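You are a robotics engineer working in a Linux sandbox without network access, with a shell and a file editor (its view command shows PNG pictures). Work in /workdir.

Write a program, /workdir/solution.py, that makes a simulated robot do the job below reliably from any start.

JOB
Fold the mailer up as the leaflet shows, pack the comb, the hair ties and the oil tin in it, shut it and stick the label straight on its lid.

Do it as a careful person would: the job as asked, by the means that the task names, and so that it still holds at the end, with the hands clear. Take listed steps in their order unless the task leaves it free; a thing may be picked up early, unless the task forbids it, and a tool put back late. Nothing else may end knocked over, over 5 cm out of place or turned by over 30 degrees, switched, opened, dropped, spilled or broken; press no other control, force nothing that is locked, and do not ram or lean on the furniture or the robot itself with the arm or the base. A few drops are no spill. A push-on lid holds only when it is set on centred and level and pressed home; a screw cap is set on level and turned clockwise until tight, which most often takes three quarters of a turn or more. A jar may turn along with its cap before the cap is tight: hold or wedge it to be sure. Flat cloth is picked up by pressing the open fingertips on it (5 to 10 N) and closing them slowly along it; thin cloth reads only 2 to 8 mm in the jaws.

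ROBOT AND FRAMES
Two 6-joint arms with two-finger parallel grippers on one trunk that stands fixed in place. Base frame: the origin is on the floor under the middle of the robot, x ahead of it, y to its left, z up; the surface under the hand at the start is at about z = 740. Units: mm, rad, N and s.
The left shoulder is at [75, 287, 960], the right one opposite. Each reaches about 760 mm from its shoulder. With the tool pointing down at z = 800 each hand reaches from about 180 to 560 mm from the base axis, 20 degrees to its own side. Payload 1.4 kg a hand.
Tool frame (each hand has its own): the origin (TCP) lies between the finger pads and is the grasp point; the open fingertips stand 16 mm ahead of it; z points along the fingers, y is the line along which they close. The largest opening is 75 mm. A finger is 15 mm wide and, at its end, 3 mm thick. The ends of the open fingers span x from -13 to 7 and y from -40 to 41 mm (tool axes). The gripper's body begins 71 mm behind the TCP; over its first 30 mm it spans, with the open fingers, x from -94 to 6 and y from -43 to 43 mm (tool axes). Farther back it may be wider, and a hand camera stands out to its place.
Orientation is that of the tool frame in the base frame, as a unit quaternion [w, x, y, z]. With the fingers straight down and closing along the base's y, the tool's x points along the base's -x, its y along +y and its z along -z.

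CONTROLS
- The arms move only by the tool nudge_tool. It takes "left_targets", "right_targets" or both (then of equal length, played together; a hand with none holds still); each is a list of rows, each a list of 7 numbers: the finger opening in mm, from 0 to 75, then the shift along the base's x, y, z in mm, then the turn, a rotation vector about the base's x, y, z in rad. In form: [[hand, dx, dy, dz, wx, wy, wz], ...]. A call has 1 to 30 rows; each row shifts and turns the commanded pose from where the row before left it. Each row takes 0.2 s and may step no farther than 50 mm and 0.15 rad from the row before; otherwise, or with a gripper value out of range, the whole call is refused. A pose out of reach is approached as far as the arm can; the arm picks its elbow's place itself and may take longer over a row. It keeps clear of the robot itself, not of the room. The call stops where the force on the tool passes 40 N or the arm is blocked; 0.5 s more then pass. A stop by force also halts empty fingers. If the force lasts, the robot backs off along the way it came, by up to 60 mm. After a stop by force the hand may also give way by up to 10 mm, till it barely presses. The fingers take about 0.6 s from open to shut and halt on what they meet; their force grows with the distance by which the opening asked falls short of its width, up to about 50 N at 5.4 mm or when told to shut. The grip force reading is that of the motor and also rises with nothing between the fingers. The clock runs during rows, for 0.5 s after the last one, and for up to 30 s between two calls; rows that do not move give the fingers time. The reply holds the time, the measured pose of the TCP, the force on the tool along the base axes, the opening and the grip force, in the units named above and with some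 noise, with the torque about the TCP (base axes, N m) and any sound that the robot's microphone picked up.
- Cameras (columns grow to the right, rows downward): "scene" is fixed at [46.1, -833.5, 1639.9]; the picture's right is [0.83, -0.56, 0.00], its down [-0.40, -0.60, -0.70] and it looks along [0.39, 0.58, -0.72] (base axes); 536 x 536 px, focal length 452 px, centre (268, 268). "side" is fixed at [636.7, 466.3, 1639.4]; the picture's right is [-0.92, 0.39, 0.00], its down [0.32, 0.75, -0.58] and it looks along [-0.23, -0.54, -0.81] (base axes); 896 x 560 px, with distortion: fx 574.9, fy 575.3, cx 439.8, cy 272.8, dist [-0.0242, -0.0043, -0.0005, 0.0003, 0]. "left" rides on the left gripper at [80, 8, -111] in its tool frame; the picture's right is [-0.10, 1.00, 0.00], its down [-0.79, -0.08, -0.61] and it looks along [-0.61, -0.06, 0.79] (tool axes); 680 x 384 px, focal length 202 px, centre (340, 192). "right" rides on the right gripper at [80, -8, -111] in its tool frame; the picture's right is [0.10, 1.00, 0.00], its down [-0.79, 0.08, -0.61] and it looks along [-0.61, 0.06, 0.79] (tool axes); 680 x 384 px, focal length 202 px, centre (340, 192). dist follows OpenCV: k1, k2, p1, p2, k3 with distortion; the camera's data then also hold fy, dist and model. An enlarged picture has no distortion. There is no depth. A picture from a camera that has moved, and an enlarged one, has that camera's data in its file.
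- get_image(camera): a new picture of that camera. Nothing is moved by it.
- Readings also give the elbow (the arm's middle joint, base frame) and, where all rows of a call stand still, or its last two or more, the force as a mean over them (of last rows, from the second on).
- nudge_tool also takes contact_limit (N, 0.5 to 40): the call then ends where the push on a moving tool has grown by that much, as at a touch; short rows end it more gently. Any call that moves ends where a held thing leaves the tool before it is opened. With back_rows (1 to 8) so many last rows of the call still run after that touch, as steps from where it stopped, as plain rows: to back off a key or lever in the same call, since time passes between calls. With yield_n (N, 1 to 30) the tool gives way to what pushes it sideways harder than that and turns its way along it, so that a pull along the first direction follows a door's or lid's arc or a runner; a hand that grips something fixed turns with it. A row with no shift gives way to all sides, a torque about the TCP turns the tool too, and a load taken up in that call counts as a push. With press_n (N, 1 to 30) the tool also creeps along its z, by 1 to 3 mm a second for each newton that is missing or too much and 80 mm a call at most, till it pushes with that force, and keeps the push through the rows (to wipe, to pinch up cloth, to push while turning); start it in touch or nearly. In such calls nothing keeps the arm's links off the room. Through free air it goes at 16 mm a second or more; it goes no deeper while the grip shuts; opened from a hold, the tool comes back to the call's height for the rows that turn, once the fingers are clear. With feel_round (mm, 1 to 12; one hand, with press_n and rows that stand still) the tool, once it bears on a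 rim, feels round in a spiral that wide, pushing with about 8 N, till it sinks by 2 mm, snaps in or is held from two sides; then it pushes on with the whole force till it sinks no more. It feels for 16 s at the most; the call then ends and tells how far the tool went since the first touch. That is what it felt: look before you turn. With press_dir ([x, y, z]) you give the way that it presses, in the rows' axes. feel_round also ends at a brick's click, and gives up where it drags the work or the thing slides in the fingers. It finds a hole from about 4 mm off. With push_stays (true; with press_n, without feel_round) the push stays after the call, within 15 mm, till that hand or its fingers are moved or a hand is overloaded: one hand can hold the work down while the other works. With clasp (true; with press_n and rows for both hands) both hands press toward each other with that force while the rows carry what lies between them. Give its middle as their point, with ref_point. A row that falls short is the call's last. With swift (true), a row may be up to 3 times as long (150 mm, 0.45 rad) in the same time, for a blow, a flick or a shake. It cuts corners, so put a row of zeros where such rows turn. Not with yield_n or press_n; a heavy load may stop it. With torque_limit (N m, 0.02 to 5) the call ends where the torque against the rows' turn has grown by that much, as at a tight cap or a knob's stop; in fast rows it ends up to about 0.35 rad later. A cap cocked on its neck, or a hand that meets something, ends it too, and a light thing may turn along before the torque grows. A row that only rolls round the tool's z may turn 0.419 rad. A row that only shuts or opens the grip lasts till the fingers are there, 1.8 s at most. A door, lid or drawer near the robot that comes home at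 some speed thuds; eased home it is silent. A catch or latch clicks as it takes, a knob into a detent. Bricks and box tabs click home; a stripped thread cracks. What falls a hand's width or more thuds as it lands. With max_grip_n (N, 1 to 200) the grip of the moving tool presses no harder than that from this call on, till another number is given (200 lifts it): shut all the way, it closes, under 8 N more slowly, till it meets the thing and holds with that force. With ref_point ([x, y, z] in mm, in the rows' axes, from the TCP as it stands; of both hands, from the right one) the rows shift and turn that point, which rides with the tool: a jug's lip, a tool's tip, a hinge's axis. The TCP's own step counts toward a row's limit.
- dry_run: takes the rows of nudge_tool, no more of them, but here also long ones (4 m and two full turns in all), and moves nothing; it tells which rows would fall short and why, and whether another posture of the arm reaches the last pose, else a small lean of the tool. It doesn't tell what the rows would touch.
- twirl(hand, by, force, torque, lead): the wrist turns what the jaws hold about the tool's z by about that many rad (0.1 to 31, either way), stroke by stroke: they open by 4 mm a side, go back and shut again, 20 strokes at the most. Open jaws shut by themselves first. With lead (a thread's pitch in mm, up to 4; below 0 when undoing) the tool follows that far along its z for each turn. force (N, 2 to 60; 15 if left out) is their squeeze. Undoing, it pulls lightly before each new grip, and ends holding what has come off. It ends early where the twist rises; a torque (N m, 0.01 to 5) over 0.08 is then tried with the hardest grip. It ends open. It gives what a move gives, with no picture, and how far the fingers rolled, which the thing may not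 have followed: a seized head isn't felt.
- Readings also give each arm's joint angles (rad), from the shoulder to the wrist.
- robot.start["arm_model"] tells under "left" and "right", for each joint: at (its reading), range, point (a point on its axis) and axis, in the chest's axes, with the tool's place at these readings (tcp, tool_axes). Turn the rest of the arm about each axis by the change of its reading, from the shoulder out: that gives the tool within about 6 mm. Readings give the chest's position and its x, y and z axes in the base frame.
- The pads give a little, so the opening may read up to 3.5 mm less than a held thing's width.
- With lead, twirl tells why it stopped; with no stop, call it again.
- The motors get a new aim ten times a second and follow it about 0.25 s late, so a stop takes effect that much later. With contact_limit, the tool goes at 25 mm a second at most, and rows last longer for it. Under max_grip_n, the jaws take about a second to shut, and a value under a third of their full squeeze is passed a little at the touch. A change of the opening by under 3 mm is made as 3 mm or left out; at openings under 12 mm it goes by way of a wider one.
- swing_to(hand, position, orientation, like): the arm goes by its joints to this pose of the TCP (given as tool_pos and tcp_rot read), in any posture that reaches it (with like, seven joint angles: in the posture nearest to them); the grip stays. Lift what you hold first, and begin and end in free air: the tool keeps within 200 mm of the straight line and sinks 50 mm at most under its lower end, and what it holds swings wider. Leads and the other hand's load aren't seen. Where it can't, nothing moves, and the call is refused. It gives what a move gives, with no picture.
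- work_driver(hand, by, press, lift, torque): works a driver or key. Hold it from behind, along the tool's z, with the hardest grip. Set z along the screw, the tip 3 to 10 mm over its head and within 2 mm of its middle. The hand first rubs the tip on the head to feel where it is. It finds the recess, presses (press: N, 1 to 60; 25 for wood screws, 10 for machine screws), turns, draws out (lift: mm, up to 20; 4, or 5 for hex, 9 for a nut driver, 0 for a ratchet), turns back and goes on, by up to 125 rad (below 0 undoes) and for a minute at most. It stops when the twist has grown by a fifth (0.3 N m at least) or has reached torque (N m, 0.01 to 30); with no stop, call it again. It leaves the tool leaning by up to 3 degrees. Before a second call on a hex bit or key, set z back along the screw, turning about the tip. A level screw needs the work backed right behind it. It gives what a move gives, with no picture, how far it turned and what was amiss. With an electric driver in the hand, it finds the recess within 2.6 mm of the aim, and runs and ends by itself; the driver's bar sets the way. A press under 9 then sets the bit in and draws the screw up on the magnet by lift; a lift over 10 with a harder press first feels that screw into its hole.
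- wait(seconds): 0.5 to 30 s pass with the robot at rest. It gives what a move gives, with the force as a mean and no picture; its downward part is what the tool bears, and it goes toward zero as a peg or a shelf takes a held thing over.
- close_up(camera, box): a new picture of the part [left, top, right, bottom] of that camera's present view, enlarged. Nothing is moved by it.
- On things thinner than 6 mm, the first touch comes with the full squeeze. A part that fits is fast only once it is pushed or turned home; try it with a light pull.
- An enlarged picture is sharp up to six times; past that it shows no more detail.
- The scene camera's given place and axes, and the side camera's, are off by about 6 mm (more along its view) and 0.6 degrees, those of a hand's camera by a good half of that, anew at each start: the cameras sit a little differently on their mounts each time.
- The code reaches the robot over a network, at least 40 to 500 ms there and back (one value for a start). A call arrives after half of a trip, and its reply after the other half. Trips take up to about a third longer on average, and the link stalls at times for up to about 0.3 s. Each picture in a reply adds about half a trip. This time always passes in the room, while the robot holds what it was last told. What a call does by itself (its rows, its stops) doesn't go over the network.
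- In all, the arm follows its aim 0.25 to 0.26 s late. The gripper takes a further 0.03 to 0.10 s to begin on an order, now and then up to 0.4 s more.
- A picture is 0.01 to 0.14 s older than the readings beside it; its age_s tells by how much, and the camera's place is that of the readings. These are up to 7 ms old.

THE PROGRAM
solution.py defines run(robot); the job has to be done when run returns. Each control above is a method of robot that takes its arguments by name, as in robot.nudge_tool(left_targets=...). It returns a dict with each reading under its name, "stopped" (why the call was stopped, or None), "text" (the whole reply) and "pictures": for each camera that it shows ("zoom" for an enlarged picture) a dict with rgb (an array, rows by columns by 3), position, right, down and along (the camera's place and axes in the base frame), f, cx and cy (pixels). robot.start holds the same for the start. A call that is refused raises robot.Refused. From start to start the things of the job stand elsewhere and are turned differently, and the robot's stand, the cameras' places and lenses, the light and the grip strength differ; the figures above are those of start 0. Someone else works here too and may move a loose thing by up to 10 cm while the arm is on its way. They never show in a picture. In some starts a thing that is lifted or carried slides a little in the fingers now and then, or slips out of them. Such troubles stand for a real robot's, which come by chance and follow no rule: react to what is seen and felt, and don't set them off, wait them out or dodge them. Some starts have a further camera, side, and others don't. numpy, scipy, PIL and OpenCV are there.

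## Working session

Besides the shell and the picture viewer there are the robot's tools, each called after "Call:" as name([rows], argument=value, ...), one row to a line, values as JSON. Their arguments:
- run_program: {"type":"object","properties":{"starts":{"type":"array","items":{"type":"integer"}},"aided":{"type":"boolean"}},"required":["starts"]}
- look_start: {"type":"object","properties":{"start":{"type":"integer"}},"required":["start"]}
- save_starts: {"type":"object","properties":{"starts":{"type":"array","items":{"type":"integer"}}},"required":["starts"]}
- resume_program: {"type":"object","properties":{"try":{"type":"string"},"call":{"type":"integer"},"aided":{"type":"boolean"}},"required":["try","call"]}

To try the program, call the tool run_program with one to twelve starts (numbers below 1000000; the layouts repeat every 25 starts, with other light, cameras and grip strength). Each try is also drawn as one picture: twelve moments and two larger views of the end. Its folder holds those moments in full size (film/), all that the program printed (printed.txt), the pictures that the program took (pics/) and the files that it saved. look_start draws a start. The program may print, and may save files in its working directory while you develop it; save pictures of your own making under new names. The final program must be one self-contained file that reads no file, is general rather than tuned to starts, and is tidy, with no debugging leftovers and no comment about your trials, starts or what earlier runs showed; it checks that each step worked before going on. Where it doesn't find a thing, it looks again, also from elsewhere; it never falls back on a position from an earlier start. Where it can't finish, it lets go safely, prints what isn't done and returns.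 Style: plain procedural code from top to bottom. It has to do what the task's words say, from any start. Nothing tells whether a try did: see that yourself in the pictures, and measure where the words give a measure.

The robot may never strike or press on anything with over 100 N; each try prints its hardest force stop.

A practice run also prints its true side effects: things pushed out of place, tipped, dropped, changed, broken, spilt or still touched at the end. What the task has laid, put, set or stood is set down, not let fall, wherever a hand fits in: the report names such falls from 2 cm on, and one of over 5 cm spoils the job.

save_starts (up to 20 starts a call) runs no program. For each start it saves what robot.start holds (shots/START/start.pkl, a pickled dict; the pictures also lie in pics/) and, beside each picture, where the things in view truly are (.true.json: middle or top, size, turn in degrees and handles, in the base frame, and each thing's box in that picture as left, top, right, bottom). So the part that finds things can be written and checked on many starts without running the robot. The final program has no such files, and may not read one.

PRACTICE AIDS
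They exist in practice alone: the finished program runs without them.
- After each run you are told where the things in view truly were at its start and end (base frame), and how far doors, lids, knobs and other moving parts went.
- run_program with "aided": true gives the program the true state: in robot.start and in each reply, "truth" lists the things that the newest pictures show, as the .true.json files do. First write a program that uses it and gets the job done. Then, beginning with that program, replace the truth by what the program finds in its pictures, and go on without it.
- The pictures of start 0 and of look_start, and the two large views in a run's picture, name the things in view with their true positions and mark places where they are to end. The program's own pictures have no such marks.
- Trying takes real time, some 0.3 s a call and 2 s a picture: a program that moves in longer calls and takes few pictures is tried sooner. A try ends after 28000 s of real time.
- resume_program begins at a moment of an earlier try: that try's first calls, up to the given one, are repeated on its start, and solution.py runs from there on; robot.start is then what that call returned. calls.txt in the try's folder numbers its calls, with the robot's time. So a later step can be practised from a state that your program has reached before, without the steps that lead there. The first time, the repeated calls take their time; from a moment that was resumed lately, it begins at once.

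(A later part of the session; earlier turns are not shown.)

```bash
cd /workdir; ls; ls dev tools
```

```text
__pycache__
dev
pics
runs
shots
solution.py
start0
tools
view
dev:
blob.py
box.py
cal22.py
dbg.py
e1.py
e2.py
e3.py
e4.py
e5.py
e6.py
e7.py
e8.py
e9.py
kin.py
mot.py
mot_old.py
s1.py
vis0.py

tools:
blob.py
col.py
common.py
geo.py
kp.py
lay.py
mk.sh
mont.py
off.py
out.sh
reach.py
t1.py
t2.py
t3.py
t4.py
top.py
```

```bash
cd /workdir; cat dev/kin.py dev/box.py dev/vis0.py
```

```text
import numpy as np, cv2, pickle, time, re
from scipy.spatial.transform import Rotation as Rot
A=lambda *v: np.array(v[0] if len(v)==1 else v,float)
def rot(v): return cv2.Rodrigues(np.asarray(v,float).reshape(3,1))[0]
def rvec(R): return Rot.from_matrix(R).as_rotvec()
def qmat(q): return Rot.from_quat([q[1],q[2],q[3],q[0]]).as_matrix()
def unit(v): v=np.asarray(v,float); return v/np.linalg.norm(v)
def T(R=None,p=(0,0,0)):
    M=np.eye(4)
    if R is not None: M[:3,:3]=R
    M[:3,3]=p; return M
def Rz(deg): return rot([0,0,np.radians(deg)])
def Ry(deg): return rot([0,np.radians(deg),0])
def Rx(deg): return rot([np.radians(deg),0,0])
DOWN=np.diag([-1.,1,-1])
J=[0,1,3,4,5,6]
def make_arm(start,h):
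    m=start['arm_model'][h]; C=A(start['chest position'])
    U,_,V=np.linalg.svd(A(m['tool_axes']).T)
    return dict(at=A(m['at'])[J],lo=A(m['range'])[J,0],hi=A(m['range'])[J,1],pt=A(m['point'])[J]+C,ax=A([unit(m['axis'][j]) for j in J]),tool=T(U@V,A(m['tcp'])+C))
def fk(arm,q,full=False):
    M=np.eye(4); P=[];X=[]
    for i in range(6):
        P.append(M[:3,:3]@arm['pt'][i]+M[:3,3]); X.append(M[:3,:3]@arm['ax'][i])
        R=rot(arm['ax'][i]*(q[i]-arm['at'][i])); M=M@T(R,arm['pt'][i]-R@arm['pt'][i])
    M=M@arm['tool']
    return (M,A(P),A(X)) if full else M
def jac(arm,q):
    M,P,X=fk(arm,q,True)
    return M,np.vstack([np.cross(X,M[:3,3]-P).T,X.T])
def ik(arm,G,q,offset=0,margin=0.03,n=40):
    q=A(q).copy(); W=A(1,1,1,200,200,200)
    for _ in range(n):
        M,Jm=jac(arm,q); e=np.r_[G[:3,3]-M[:3,3],rvec(G[:3,:3]@M[:3,:3].T)]*W
        if np.linalg.norm(e)<0.2: break
        Jw=Jm*W[:,None]; d=np.linalg.solve(Jw.T@Jw+25*np.eye(6),Jw.T@e)
        q=np.clip(q+d*min(1,0.4/np.abs(d).max()),arm['lo']+offset+margin,arm['hi']+offset-margin)
    return q,np.linalg.norm(e)
def pose(r,h): return T(qmat(r[h+'_tcp_rot']),r[h+'_tool_pos'])
EAR=A([(95,62),(146,62),(150.5,67),(150.5,106),(127,120),(95,122)])
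def quad(x0,x1,y0,y1): return A([(x0,y0),(x1,y0),(x1,y1),(x0,y1)])
PANELS={'base':(None,(0,0),(1,0),quad(-98.3,98.3,-59,59)),
 'front':('base',(0,-59),(0,-1),quad(-95,95,-124,-59)),
 'back':('base',(0,59),(0,1),quad(-95,95,59,124)),
 'lid':('back',(0,124),(0,1),quad(-87.2,87.2,124,238.6)),
 'flap':('lid',(0,238.6),(0,1),A([(83.2,238.6),(83.2,275),(76,292),(63,297),(-63,297),(-76,292),(-83.2,275),(-83.2,238.6)]))}
for s in (1,-1):
    PANELS['front ear',s]=('front',(95*s,0),(s,0),EAR*(s,-1))
    PANELS['back ear',s]=('back',(95*s,0),(s,0),EAR*(s,1))
    PANELS['outer',s]=('base',(98.3*s,0),(s,0),quad(98.3*s,163.3*s,-60.5,60.5))
    PANELS['top',s]=(('outer',s),(163.3*s,0),(s,0),quad(163.3*s,170.2*s,-58,58))
    PANELS['inner',s]=(('top',s),(170.2*s,0),(s,0),A([(170.2,-58),(234.5,-53),(234.5,53),(170.2,58)])*(s,1))
    PANELS['wing',s]=('lid',(87.2*s,0),(s,0),A([(87.2,126),(105,130),(119,139),(134,157),(144,174),(144,212),(87.2,231)])*(s,1))
def panel_frame(name,bends):
    parent,at,out,_=PANELS[name]
    if parent is None: return np.eye(4)
    R=rot(A(out[1],-out[0],0)*np.radians(bends.get(name,0))); o=A(*at,1.5)
    return panel_frame(parent,bends)@T(R,o-R@o)
def on(name,bends,x,y,z=1.5): return (panel_frame(name,bends)@[x,y,z,1])[:3]
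HALF=[(0,297),(63,297),(76,292),(82,283),(83.2,275),(83.2,239),(88,239),(88,231),(144,212),(144,174),(134,157),(119,139),(105,130),(88,126),(88,124),(96,124),(96,122),(127,120),(150.5,106),(150.5,67),(146,62),(146,60.5),(165,60.5),(165,58),(234.5,53),(234.5,-53),(165,-58),(165,-60.5),(146,-60.5),(146,-62),(150.5,-67),(150.5,-106),(127,-120),(96,-122),(96,-124),(10,-124),(7,-117),(0,-114)]
OUT=A(HALF+[(-x,y) for x,y in HALF[-2:0:-1]])
def cam_T(p): return T(A([p['right'],p['down'],p['along']]).T,p['position'])
def proj(p,C,P):
    d=(P-C[:3,3])@C[:3,:3]; z=np.maximum(d[...,2],1e-3)
    return np.stack([p['cx']+p['f']*d[...,0]/z,p['cy']+p['f']*d[...,1]/z],-1),d[...,2]
def samp(img,uv):
    return cv2.remap(img,(uv[...,0]-0.5).astype('f4'),(uv[...,1]-0.5).astype('f4'),cv2.INTER_LINEAR,borderMode=cv2.BORDER_REPLICATE)
def outline_pts(step=4):
    P=[];N=[]
    for a,b in zip(OUT,np.roll(OUT,-1,0)):
        L=np.linalg.norm(b-a)
        if L<9: continue
        t=(b-a)/L
        for s in np.arange(2.5,L-2,step): P.append(a+t*s); N.append([-t[1],t[0]])
    return np.c_[P,np.full(len(P),3.)],np.c_[N,np.zeros(len(N))]
def fit_cam(p,C,ranges=(25,12,6,3,3)):
    """camera pose in the mailer frame"""
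    rgb=p['rgb'].astype('f4'); H,W=rgb.shape[:2]
    P,N=outline_pts()
    for rg in ranges:
        uv,z=proj(p,C,P); uv2,_=proj(p,C,P+N*0.5)
        tv,_=proj(p,C,P+np.cross([0,0,1],N)*0.5); t=tv-uv; t/=np.linalg.norm(t,axis=1)[:,None]+1e-9
        n=np.c_[t[:,1],-t[:,0]]; n*=np.sign(((uv2-uv)*n).sum(1))[:,None]
        s=np.arange(-rg-3,rg+3.1,0.5)
        prof=samp(rgb,uv[:,None]+n[:,None]*s[None,:,None])
        B=prof[...,2]; g=B[:,:-4]-B[:,4:]; sc=s[2:-2]
        ins=np.roll(prof,3,1)[:,2:-2]; outs=np.roll(prof,-5,1)[:,2:-2]
        good=(ins[...,0]>ins[...,1]*1.08)&(ins[...,2]>0.55*ins[...,0])&(outs[...,2]<0.6*outs[...,0])
        g=np.where(good,g,0); k=g.argmax(1); i=np.arange(len(k))
        ok=(z>20)&(uv[:,0]>3)&(uv[:,0]<W-3)&(uv[:,1]>3)&(uv[:,1]<H-3)&(g[i,k]>15)&(k>2)&(k<len(sc)-3)
        G=B[:,:-4]-B[:,4:]; kk=np.clip(k,2,len(sc)-3); w=np.maximum(np.stack([G[i,kk+j] for j in(-2,-1,0,1,2)],1)-0.5*G[i,kk][:,None],0)
        off=sc[kk]+(w*A(-1,-.5,0,.5,1)).sum(1)/(w.sum(1)+1e-6)
        tgt=uv+n*off[:,None]
        from scipy.optimize import least_squares
        def res(x):
            return ((proj(p,C@T(rot(x[3:]/200),x[:3]),P[ok])[0]-tgt[ok])*n[ok]).sum(1)
        r=least_squares(res,np.zeros(6),loss='cauchy',f_scale=max(0.5,rg/6)); C=C@T(rot(r.x[3:]/200),r.x[:3])
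    return C,ok.sum(),np.median(np.abs(r.fun)),P[ok],r.fun
```

```bash
cd /workdir; cat dev/mot.py
```

```text
HANDS=('left','right')
SIDE={'left':-1,'right':1}
OTHER={'left':'right','right':'left'}
TABLE=740.
TIP=A(0,0,16)
BIAS=np.radians([0.1,-0.1,-0.25,0.05,0.08,0.08])
PLAY=np.radians([0.14,0.07,0.05,0.05,0.12,0.05])
STIFF=A(80,80,80,10,10,10)*1000
ARM={}; S={}
def band(a,q):
    """Joint friction, as the angle by which each joint trails its command."""
    M,P,X=fk(a,q,True)
    mass=[(1,(P[1]+P[2])/2,1.5),(2,(P[2]+P[3])/2,1.0),(3,(P[3]+P[4])/2,0.45),(4,P[5],0.4),(5,(M@[-35,0,-100,1])[:3],0.7)]
    load=A([abs(sum(m*(X[j,1]*(p-P[j])[0]-X[j,0]*(p-P[j])[1]) for k,p,m in mass if k>=j)) for j in range(6)])*0.00981
    return np.radians(A(0.3,0.3,0.35,0.72,0.55,0.55)+A(0,0.11,0.11,0.22,0.1,0)*load)
def setup(robot):
    S.update(robot=robot,r=robot.start,sounds=[])
    for h in HANDS:
        a=ARM[h]=make_arm(robot.start,h); G=pose(robot.start,h)
        a.update(cmd=G,q=a['at'].copy(),qd=a['at'].copy(),lead=np.zeros(6),extra=np.zeros(6),w=75.,sent=75.,push=np.zeros(3),pivot=TIP,lost=False,cal=np.zeros(18))
        a['cam']=np.linalg.inv(G)@cam_T(robot.start['pictures'][h])
def true_fk(h,q,cal=None):
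    a=ARM[h]; c=a['cal'] if cal is None else cal; R=rot(np.radians(c[9:12])); o=a['pt'][0]
    return T(R,o-R@o+c[6:9])@fk(a,q+np.radians(c[:6]))
def true_ik(h,G,q):
    a=ARM[h]; c=a['cal']; R=rot(np.radians(c[9:12])); o=a['pt'][0]; dq=np.radians(c[:6])
    q,e=ik(a,np.linalg.inv(T(R,o-R@o+c[6:9]))@G,q+dq,dq)
    return q-dq,e
def mount(h,cal=None):
    c=ARM[h]['cal'] if cal is None else cal
    return ARM[h]['cam']@T(rot(np.radians(c[15:18])),c[12:15])
def here(h): return true_fk(h,ARM[h]['q'])
def aim(h): return true_fk(h,ARM[h]['qd'])
def pt(M,p): return np.asarray(p,float)@M[:3,:3].T+M[:3,3]
def mix(Ma,Mb,t,pivot=TIP):
    R=rot(rvec(Mb[:3,:3]@Ma[:3,:3].T)*t)@Ma[:3,:3]
    return T(R,pt(Ma,pivot)*(1-t)+pt(Mb,pivot)*t-R@pivot)
def gap(Ma,Mb): return np.linalg.norm(Ma[:3,3]-Mb[:3,3]),np.linalg.norm(rvec(Mb[:3,:3]@Ma[:3,:3].T))
def take(r):
    S['r']=r
    for h in HANDS: ARM[h]['q']=A(r[h+'_joint angles'])[J]
    note(r) #dbg
def state(h): a=ARM[h]; return a['qd'],a['w'],a['push'],a['pivot']
def rows_to(states):
    """Rows that take the hands to these states (joints, opening, push, its point), allowing for friction and load."""
    steps={}
    for h,(q,w,push,pivot) in states.items():
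        a=ARM[h]; b=band(a,q)
        a['extra']*=np.exp(-np.abs(q-a['qd'])/0.03)
        a.update(lead=np.clip(a['lead']+8*(q-a['qd'])/b,-1,1),qd=q,push=push,pivot=pivot)
        if abs(w-a['sent'])>=3 or w==a['w']: a['sent']=w
        M,P,X=fk(a,q,True); give=np.cross(X,pt(M,pivot)-P)@push/STIFF
        G=fk(a,np.clip(q+a['lead']*b+BIAS+a['extra']+give,a['lo']+0.012,a['hi']-0.012))
        steps[h]=np.r_[G[:3,3]-a['cmd'][:3,3],rvec(G[:3,:3]@a['cmd'][:3,:3].T)]; a.update(cmd=G,w=w)
    k=int(max(max(np.linalg.norm(s[:3])/49,np.linalg.norm(s[3:])/0.147) for s in steps.values()))+1
    return [{h:[float(ARM[h]['sent']),*map(float,s/k)] for h,s in steps.items()}]*k
def play(tracks,rest=2,**limits):
    """Plays the hands' tracks of states. After a jolt has stopped them, it takes them up again, twice at most."""
    count=max(map(len,tracks.values()))+rest; i=jolts=0; rows=[]
    while i<count or rows:
        while i<count and len(rows)<30:
            rows+=[(i,row) for row in rows_to({h:t[min(i,len(t)-1)] for h,t in tracks.items()})]; i+=1
        sent,rows=rows[:30],rows[30:]
        r=S['robot'].nudge_tool(**{h+'_targets':[row[h] for _,row in sent] for h in tracks},**limits); take(r)
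        short=re.search(r'out of reach[^\n]*?row (\d+)',r['text'])
        if not r['stopped'] and not short: continue
        found=short or re.search(r'row (\d+)',r['stopped']); k=min(int(found[1]),len(sent)) if found else len(sent)
        idle={h:[state(h)] for h in HANDS if h not in tracks}
        for h in HANDS if r['stopped'] else tracks:
            a=ARM[h]; G=pose(r,h)
            if not r['stopped']:
                G=a['cmd'].copy(); a['lost']=True
                for _,row in reversed(sent[k:]+rows): G=T(rot(row[h][4:]).T@G[:3,:3],G[:3,3]-row[h][1:4])
            a.update(cmd=G,qd=a['q'].copy(),lead=np.zeros(6),extra=np.zeros(6),push=np.zeros(3))
        jolts+=1
        if jolts>2 or 'contact_limit' in limits: return False
        i=sent[k-1][0]; rows=[]
        if r['stopped']: tracks={**tracks,**idle}
        else: i=min(i+1,count-1)
        for t in (0.25,0.5,0.75) if r['stopped'] else ():
            now={h:v[min(i,len(v)-1)] for h,v in tracks.items()}
            rows+=[(i,row) for row in rows_to({h:(ARM[h]['q']+(q-ARM[h]['q'])*t,w,push*t,pivot) for h,(q,w,push,pivot) in now.items()})]
    return True
def way(G,w=None,push=(0,0,0),pivot=TIP):
    """A waypoint: tool pose, opening, force to bear with, and the tool point that travels straight."""
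    return dict(G=G,w=w,push=A(push),pivot=A(pivot))
def move(speed=30,rest=2,limits={},**paths):
    """Moves the hands through their waypoints, at so many mm a row."""
    paths={h:[way(aim(h),ARM[h]['w'],ARM[h]['push'])]+(p if isinstance(p,list) else [p]) for h,p in paths.items()}
    tracks={h:[] for h in paths}; count=max(map(len,paths.values()))
    for p in paths.values(): p+=[p[-1]]*(count-len(p))
    for i in range(count-1):
        n=1
        for p in paths.values():
            a,b=p[i],p[i+1]; b=p[i+1]=dict(b,w=a['w'] if b['w'] is None else b['w'])
            far=np.linalg.norm(pt(a['G'],b['pivot'])-pt(b['G'],b['pivot']))
            n=max(n,int(np.ceil(max(far/speed,gap(a['G'],b['G'])[1]/min(0.12,speed*0.008),np.linalg.norm(a['push']-b['push'])/4))))
        for h,p in paths.items():
            a,b=p[i],p[i+1]
            for t in np.arange(1,n+1)/n:
                q,e=true_ik(h,mix(a['G'],b['G'],t,b['pivot']),tracks[h][-1][0] if tracks[h] else ARM[h]['qd'])
                tracks[h].append((q,a['w']+(b['w']-a['w'])*t,a['push']+(b['push']-a['push'])*t,b['pivot']))
            if e>2: say('IK short',h,e,b['G'][:3,3],np.degrees(q)) #dbg
    return play(tracks,rest,**limits)
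def solve(h,G):
    """Joint angles for a pose, elbow up, and what is left of the miss."""
    best=None
    for seed in [ARM[h]['qd']]+[A(0.7,0.7,1.3,0.8,1.57,roll) for roll in (0.7,-1.5,1.9)]:
        q,e=true_ik(h,G,seed)
        if best is None or e<best[1]: best=q,e
        if e<1: break
    return best
def resync(h):
    """After a row has fallen short, puts the commanded pose back where it is reckoned to be."""
    a=ARM[h]
    if not a['lost']: return
    G=fk(a,a['q']); x,y,z,w=Rot.from_matrix(G[:3,:3]).as_quat()
    try: take(S['robot'].swing_to(hand=h,position=G[:3,3].tolist(),orientation=[w,x,y,z],like=list(S['r'][h+'_joint angles'])))
    except S['robot'].Refused: return
    a.update(cmd=G,qd=a['q'].copy(),lead=np.zeros(6),extra=np.zeros(6),lost=False)
def swing(rest=1,**goals):
    """Goes joint by joint to a waypoint in free air."""
    for h in goals: resync(h)
    ends={h:solve(h,g['G']) for h,g in goals.items()}; n=1
    for h,(q,e) in ends.items():
        if e>2: say('IK short',h,e,goals[h]['G'][:3,3],np.degrees(q)) #dbg
        n=max(n,int(np.ceil(max((np.abs(q-ARM[h]['qd'])/A(.08,.08,.1,.13,.13,.14)).max(),gap(aim(h),goals[h]['G'])[0]/40))))
    play({h:[(ARM[h]['qd']+(q-ARM[h]['qd'])*t,ARM[h]['w'] if goals[h]['w'] is None else goals[h]['w'],np.zeros(3),TIP) for t in np.arange(1,n+1)/n] for h,(q,e) in ends.items()},rest)
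def grip(h,w,force=200,rest=4):
    a=ARM[h]; play({h:[(a['qd'],w,a['push'],a['pivot'])]},rest,max_grip_n=force)
    return S['r'][h+'_width']
def trim(*hands,tol=1.2,tries=3):
    """Works off what friction has left between the hands and their aims."""
    for _ in range(tries):
        off=[h for h in hands if gap(here(h),aim(h))[0]>tol]
        if not off: return
        for h in off:
            a=ARM[h]; e=a['qd']-a['q']; big=np.abs(e)>np.radians([0.08,0.1,0.1,0.2,0.25,0.4])
            a['extra']=np.where(big,np.where(e*a['lead']>0,a['extra']+0.8*e,0),a['extra']); a['lead']=np.where(big,np.sign(e),a['lead'])
        play({h:[state(h)] for h in off},2)
def tool(z,x):
    z=unit(z); x=unit(A(x)-z*(z@A(x))); return A([x,np.cross(z,x),z]).T
def lean(azimuth,tilt):
    """The direction that points to this azimuth, so many degrees off straight down."""
    a,t=np.radians([azimuth,tilt]); return A(np.cos(a)*np.sin(t),np.sin(a)*np.sin(t),-np.cos(t))
def toward(azimuth): return lean(azimuth,90)
def hand(F,p,z,x,w=0,finger=None,push=(0,0,0)):
    """A waypoint in frame F, which may be mirrored: fingertips at p, pointing along z, camera toward x.
    With finger, the fingertip that lies toward that direction goes to p."""
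    R=tool(F[:3,:3]@A(z),F[:3,:3]@A(x)); pivot=TIP
    if finger is not None: pivot=A(0,np.sign(R[:,1]@F[:3,:3]@A(finger))*w/2,16)
    return way(T(R,pt(F,p)-R@pivot),w,F[:3,:3]@A(push),pivot)
def shifted(wp,by,**changes): return dict(wp,G=T(None,by)@wp['G'],**{'push':np.zeros(3),**changes})
def rise(by,speed=25,*hands):
    move(speed,0,**{h:way(T(None,(0,0,by))@aim(h)) for h in hands})
WORLD=T(None,(0,0,TABLE))
def mirror(B,s): return B@np.diag([s,1,1,1.])
```

```bash
cd /workdir; cat dev/s1.py dev/e9.py dev/dbg.py; cat tools/mk.sh tools/out.sh tools/blob.py
```

```text
REST={'left':way(T(Rz(-20)@DOWN,(300,330,960))),'right':way(T(Rz(20)@DOWN,(280,-300,960)))}
def slide(B1,pl,pr,N=5):
    B=S['B']; P=dict(left=pl,right=pr)
    def at(B,h,z,F=(0,0,0)): s=SIDE[h]; return hand(WORLD,pt(B,(*P[h],z))-(0,0,TABLE),lean(90*s,15),toward(180+60*s),0,push=F)
    def drag(h,t):
        Ba,Bb=mix(B,B1,t-0.05,np.zeros(3)),mix(B,B1,t,np.zeros(3))
        return at(Bb,h,3,0.7*N*unit(pt(Bb,(*P[h],0))-pt(Ba,(*P[h],0)))-(0,0,N))
    swing(**{h:at(B,h,60) for h in HANDS})
    move(12,2,**{h:[at(B,h,6),at(B,h,3,(0,0,-N))] for h in HANDS})
    for h in HANDS: rep('down',h)
    move(8,3,**{h:[drag(h,t) for t in np.linspace(0,1,6)] for h in HANDS})
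    S['B']=B1
    for h in HANDS: rep('slid',h)
    move(15,0,**{h:[at(B1,h,4),at(B1,h,80)] for h in HANDS})
    S['B']=truthB(); say(S['B'][:3,3],TRUTH['mailer']['yaw'])
def anchor(h,F,p,z,x,w=0,force=15):
    g=hand(F,(*p,3),z,x,w); swing(**{h:shifted(g,(0,0,70))})
    move(15,0,**{h:shifted(g,(0,0,7))}); move(3,1,**{h:[g,dict(g,push=A(0,0,-force))]}); rep('anchor',h)
def lever(h,F,p,out,x,angle=30,N=12,G=13,l0=-3,w0=70,step=9):
    """Finger A on the card at p, finger B beyond the edge in direction out (azimuth)."""
    f=-toward(out)
    g=hand(F,(*p,3),lean(out,l0),toward(x),w0,finger=f)
    swing(**{h:shifted(g,(0,0,60))}); move(12,2,**{h:shifted(g,(0,0,8))}); trim(h)
    move(3,1,**{h:[g,dict(g,push=A(0,0,-N))]})
    w=grip(h,0,7,1)
    for l in np.arange(l0+step,angle+1,step):
        move(5,1,dict(max_grip_n=G),**{h:dict(hand(F,(*(A(p)+toward(out)[:2]*(w0-w)/2),3),lean(out,l),toward(x),w,finger=f,push=(0,0,-N)),w=0)})
        if S['r'][h+'_width']<40: break
    rep('rolled',h)
    held=S['r'][h+'_width']>40
    w=min(75,S['r'][h+'_width']+6); grip(h,w,200,0); ARM[h]['w']=w
    move(8,0,**{h:[way(aim(h),w),way(T(None,(0,0,8))@aim(h),75),shifted(g,(0,0,50),w=75)]}); rep('up',h)
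    return held
CREASE=0.021
def hinge(name):
    """The crease's length, and its place and outward direction on the flat blank."""
    _,at,out,poly=PANELS[name]; along=poly@A(out[1],-out[0]); return np.ptp(along),A(at),A(out)
def against(B,name,bends,p,angle,z,x,rest=0,w=0,finger=None):
    """The waypoint that holds a panel at this angle, with the tips on its outer face at p."""
    length,at,out=hinge(name); F=panel_frame(name,{**bends,name:angle})
    force=CREASE*length*np.clip(angle-rest,0,0.4*angle+8.4)/((A(p)-at)@out)
    return hand(B,pt(F,(*p,-2.5)),z,x,w,finger,F[:3,2]*force)
def sprung(angle): return 0.6*(angle-14)
def overbend(h,B,name,bends,p,plan,cam,rest,top):
    plan=A(plan)
    def at(a,rest):
        az,tilt=(np.interp(a,plan[:,0],plan[:,i]) for i in (1,2))
        return against(B,name,bends,p,a,lean(az,tilt),toward(az+cam),rest)
    for a in np.linspace(plan[0,0],top,5)[1:]:
        move(6,1,**{h:[at(x,rest) for x in (a-(top-plan[0,0])/8,a)]}); rep('to %d'%a,h)
    rest=sprung(top)
    move(10,1,**{h:[at(a,rest) for a in np.linspace(top,rest-15,7)[1:]]}); rep('back',h)
def lift_off(*hands,by=70):
    move(8,0,**{h:way(T(None,(0,0,4))@aim(h)) for h in hands}); rise(by,20,*hands)
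def run(robot):
    resume(robot,BLOB); B=S['B']
    lift_off('right')
    for i in range(3):
        if lever('right',B,(40,-56),-90,180,24) and i: break
    anchor('right',B,(45,-30),lean(160,40),toward(-70),0,12)
    for i in range(3):
        if lever('left',B,(-77,193),180,-90,24) and i: break
    h='left'
    def f(p,w=40): return hand(B,p,lean(0,55),toward(-90),w,finger=(0,0,-1))
    swing(left=f((-149,193,50))); move(10,1,left=[f((-149,193,10)),f((-149,193,2.5))])
    move(4,1,left=[f(p) for p in ((-135,193,8),(-123,193,24),(-113,193,17))])
    move(4,6,dict(max_grip_n=15),left=f((-112,193,18),0)); rep('pinch',h)
    def pinch(th,phi,tw,w=0,out=0): return hand(B@panel_frame(('wing',-1),{'back':th,('wing',-1):phi}),(-118-out,193,1.5),Rz(tw)@A(1,0,0),Rz(tw)@A(0,-1,0),w)
    move(8,1,left=[pinch(*k) for k in ((15,30,0),(30,25,0),(45,20,-7),(60,15,-15),(75,10,-22),(92,5,-28))]); rep('raised',h)
    move(8,1,left=[pinch(60,8,-15),pinch(42,12,-8)]); grip(h,30,200,1); move(10,1,left=pinch(42,12,-8,30,60)); rep('let go',h)
    lift_off('right'); B=S['B']=truthB()
    anchor('right',B,(205,0),lean(0,0),toward(-90),55,18); mark('E')
    move(15,0,left=[hand(B,p,lean(az,t),toward(az-90),0) for p,az,t in (((-190,150,60),-10,65),((-170,140,22),-10,62))])
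    move(8,1,left=[hand(B,p,lean(az,t),toward(az-90),0) for p,az,t in (((-110,130,20),-25,62),((-70,115,28),-40,65),((-25,104,33),-50,65))]); rep('behind',h)
    overbend(h,B,'back',{},(-25,113),((45,-50,65),(75,-55,60),(90,-50,55),(110,-45,45),(130,-45,35),(150,-45,25),(165,-45,20)),-90,38,162)
    move(15,0,left=hand(B,(-150,130,60),lean(-25,60),toward(-115),0)); rise(120,30,h); lift_off('right'); rep('done',h)
    swing(**REST); both(); mark('F')
    dump()
np.set_printoptions(suppress=True,linewidth=200,precision=1)
LOG=[]; TRACE=[]; TRUTH={}
def say(*a):
    with open('out.txt','a') as f: print('%d/%.0f'%(S.get('calls',0),S['r']['clock']),*[np.round(x,1) if isinstance(x,(np.ndarray,float)) else x for x in a],file=f)
def note(r):
    S['calls']=S.get('calls',0)+1
    for t in r.get('truth') or []: TRUTH[t['name']]=dict(t,at=S['calls'])
    if r.get('stopped'): say('STOPPED',r['stopped'][:90])
    x=[l for l in r['text'].split('\n') if not l.startswith(('clock','left_','right_','chest','stops so far','stopped in','left joints','right joints','truth'))]
    if x and 'left_width' in r: say('TEXT',x)
def short(n): return ''.join(w[0] for w in n.split()[1:]) if n!='mailer lid' else 'lid'
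def angles(): return ' '.join('%s%s%.0f'%(short(n),'=' if t['at']==S['calls'] else '~',t['now']) for n,t in sorted(TRUTH.items()) if 'now' in t and abs(t['now'])>1)
def truthB():
    t=TRUTH['mailer']; return S['off']@T(Rz(t['yaw']),(*t['centre'][:2],740))
def rep(tag,h,finger=None):
    I=np.linalg.inv(S['B']); p=TIP; t=I@truthB() if 'mailer' in TRUTH else np.eye(4)
    say(tag,h[0],'tip',pt(I@here(h),p),'err',pt(I@here(h),p)-pt(I@aim(h),p),'F',I[:3,:3]@A(S['r'][h+'_ft_force']),'w',S['r'][h+'_width'],S['r'][h+'_finger_force'],'r',np.degrees(I[:3,:3]@rvec(here(h)[:3,:3]@aim(h)[:3,:3].T)),'B',A(t[0,3],t[1,3],np.degrees(np.arctan2(t[1,0],t[0,0]))).round(),angles())
def shot(cam,box=None,tag=''):
    r=S['robot'].close_up(camera=cam,box=[int(v) for v in box]) if box is not None else S['robot'].get_image(camera=cam)
    note(r); p=r['pictures']['zoom' if box is not None else cam]
    LOG.append(dict(cam=cam,tag=tag,p=p,r={k:v for k,v in S['r'].items() if k.startswith(('left_','right_','clock'))},truth=r.get('truth'),lead={h:ARM[h]['lead'].copy() for h in HANDS}))
    return p
def zoom(cam,P,rad,tag=''):
    p=S['pics'][cam]; u,z=proj(p,cam_T(p),A(P)); r=rad*p['f']/z; H,Wd=p['rgb'].shape[:2]
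    return shot(cam,[max(0,u[0]-r),max(0,u[1]-r),min(Wd,u[0]+r),min(H,u[1]+r)],tag)
def both(tag=''):
    for c in ('scene','side'): zoom(c,pt(S['B'],(0,0,60)),260,tag)
def mark(name):
    say('MARK',name)
    st={k:v for k,v in S.items() if k not in('robot','r','pics')}
    pics={c:dict(p,rgb=np.zeros(p['rgb'].shape[:2]+(0,))) for c,p in S['pics'].items()}
    pickle.dump((ARM,st,TRUTH,pics),open('mark_%s.pkl'%name,'wb'))
def resume(robot,blob):
    import base64
    arm,st,tr,pics=pickle.loads(base64.b64decode(blob)); ARM.update(arm); [ARM[h].setdefault('lost',False) for h in HANDS]; S.update(st,robot=robot,r=robot.start,pics=pics); TRUTH.update(tr)
def dump(): pickle.dump(LOG,open('log.pkl','wb'))
def begin22(robot):
    setup(robot); S['pics']=robot.start['pictures']; S['calls']=-1; note(robot.start); S['B']=B0
    for h in HANDS: ARM[h]['cal']=A(CAL[h])
    S['off']=np.eye(4); S['off']=B0@np.linalg.inv(truthB())
cd /workdir; cat dev/kin.py dev/vis0.py dev/box.py dev/mot.py dev/cal22.py dev/dbg.py "$@" > solution.py; python3 -m py_compile solution.py
cd /workdir; d=$(ls -d runs/* | tail -1); echo $d; cut -c1-${1:-230} $d/out.txt | sed 's/  */ /g; s/\[ /[/g'; ls $d/pics/*zoom.png >/dev/null 2>&1 && python3 tools/mont.py view/a.png ${2:-4} ${3:-420} $(ls $d/pics/*zoom.png | tail -${4:-8})
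import sys,base64,glob
d=glob.glob(f'/workdir/runs/{int(sys.argv[1]):03d}_*')[0]
open('/workdir/dev/blob.py','w').write('BLOB=%r\n'%base64.b64encode(open(f'{d}/mark_{sys.argv[2]}.pkl','rb').read()).decode())
print(d,[l for l in open(d+'/out.txt') if 'MARK '+sys.argv[2] in l])
```

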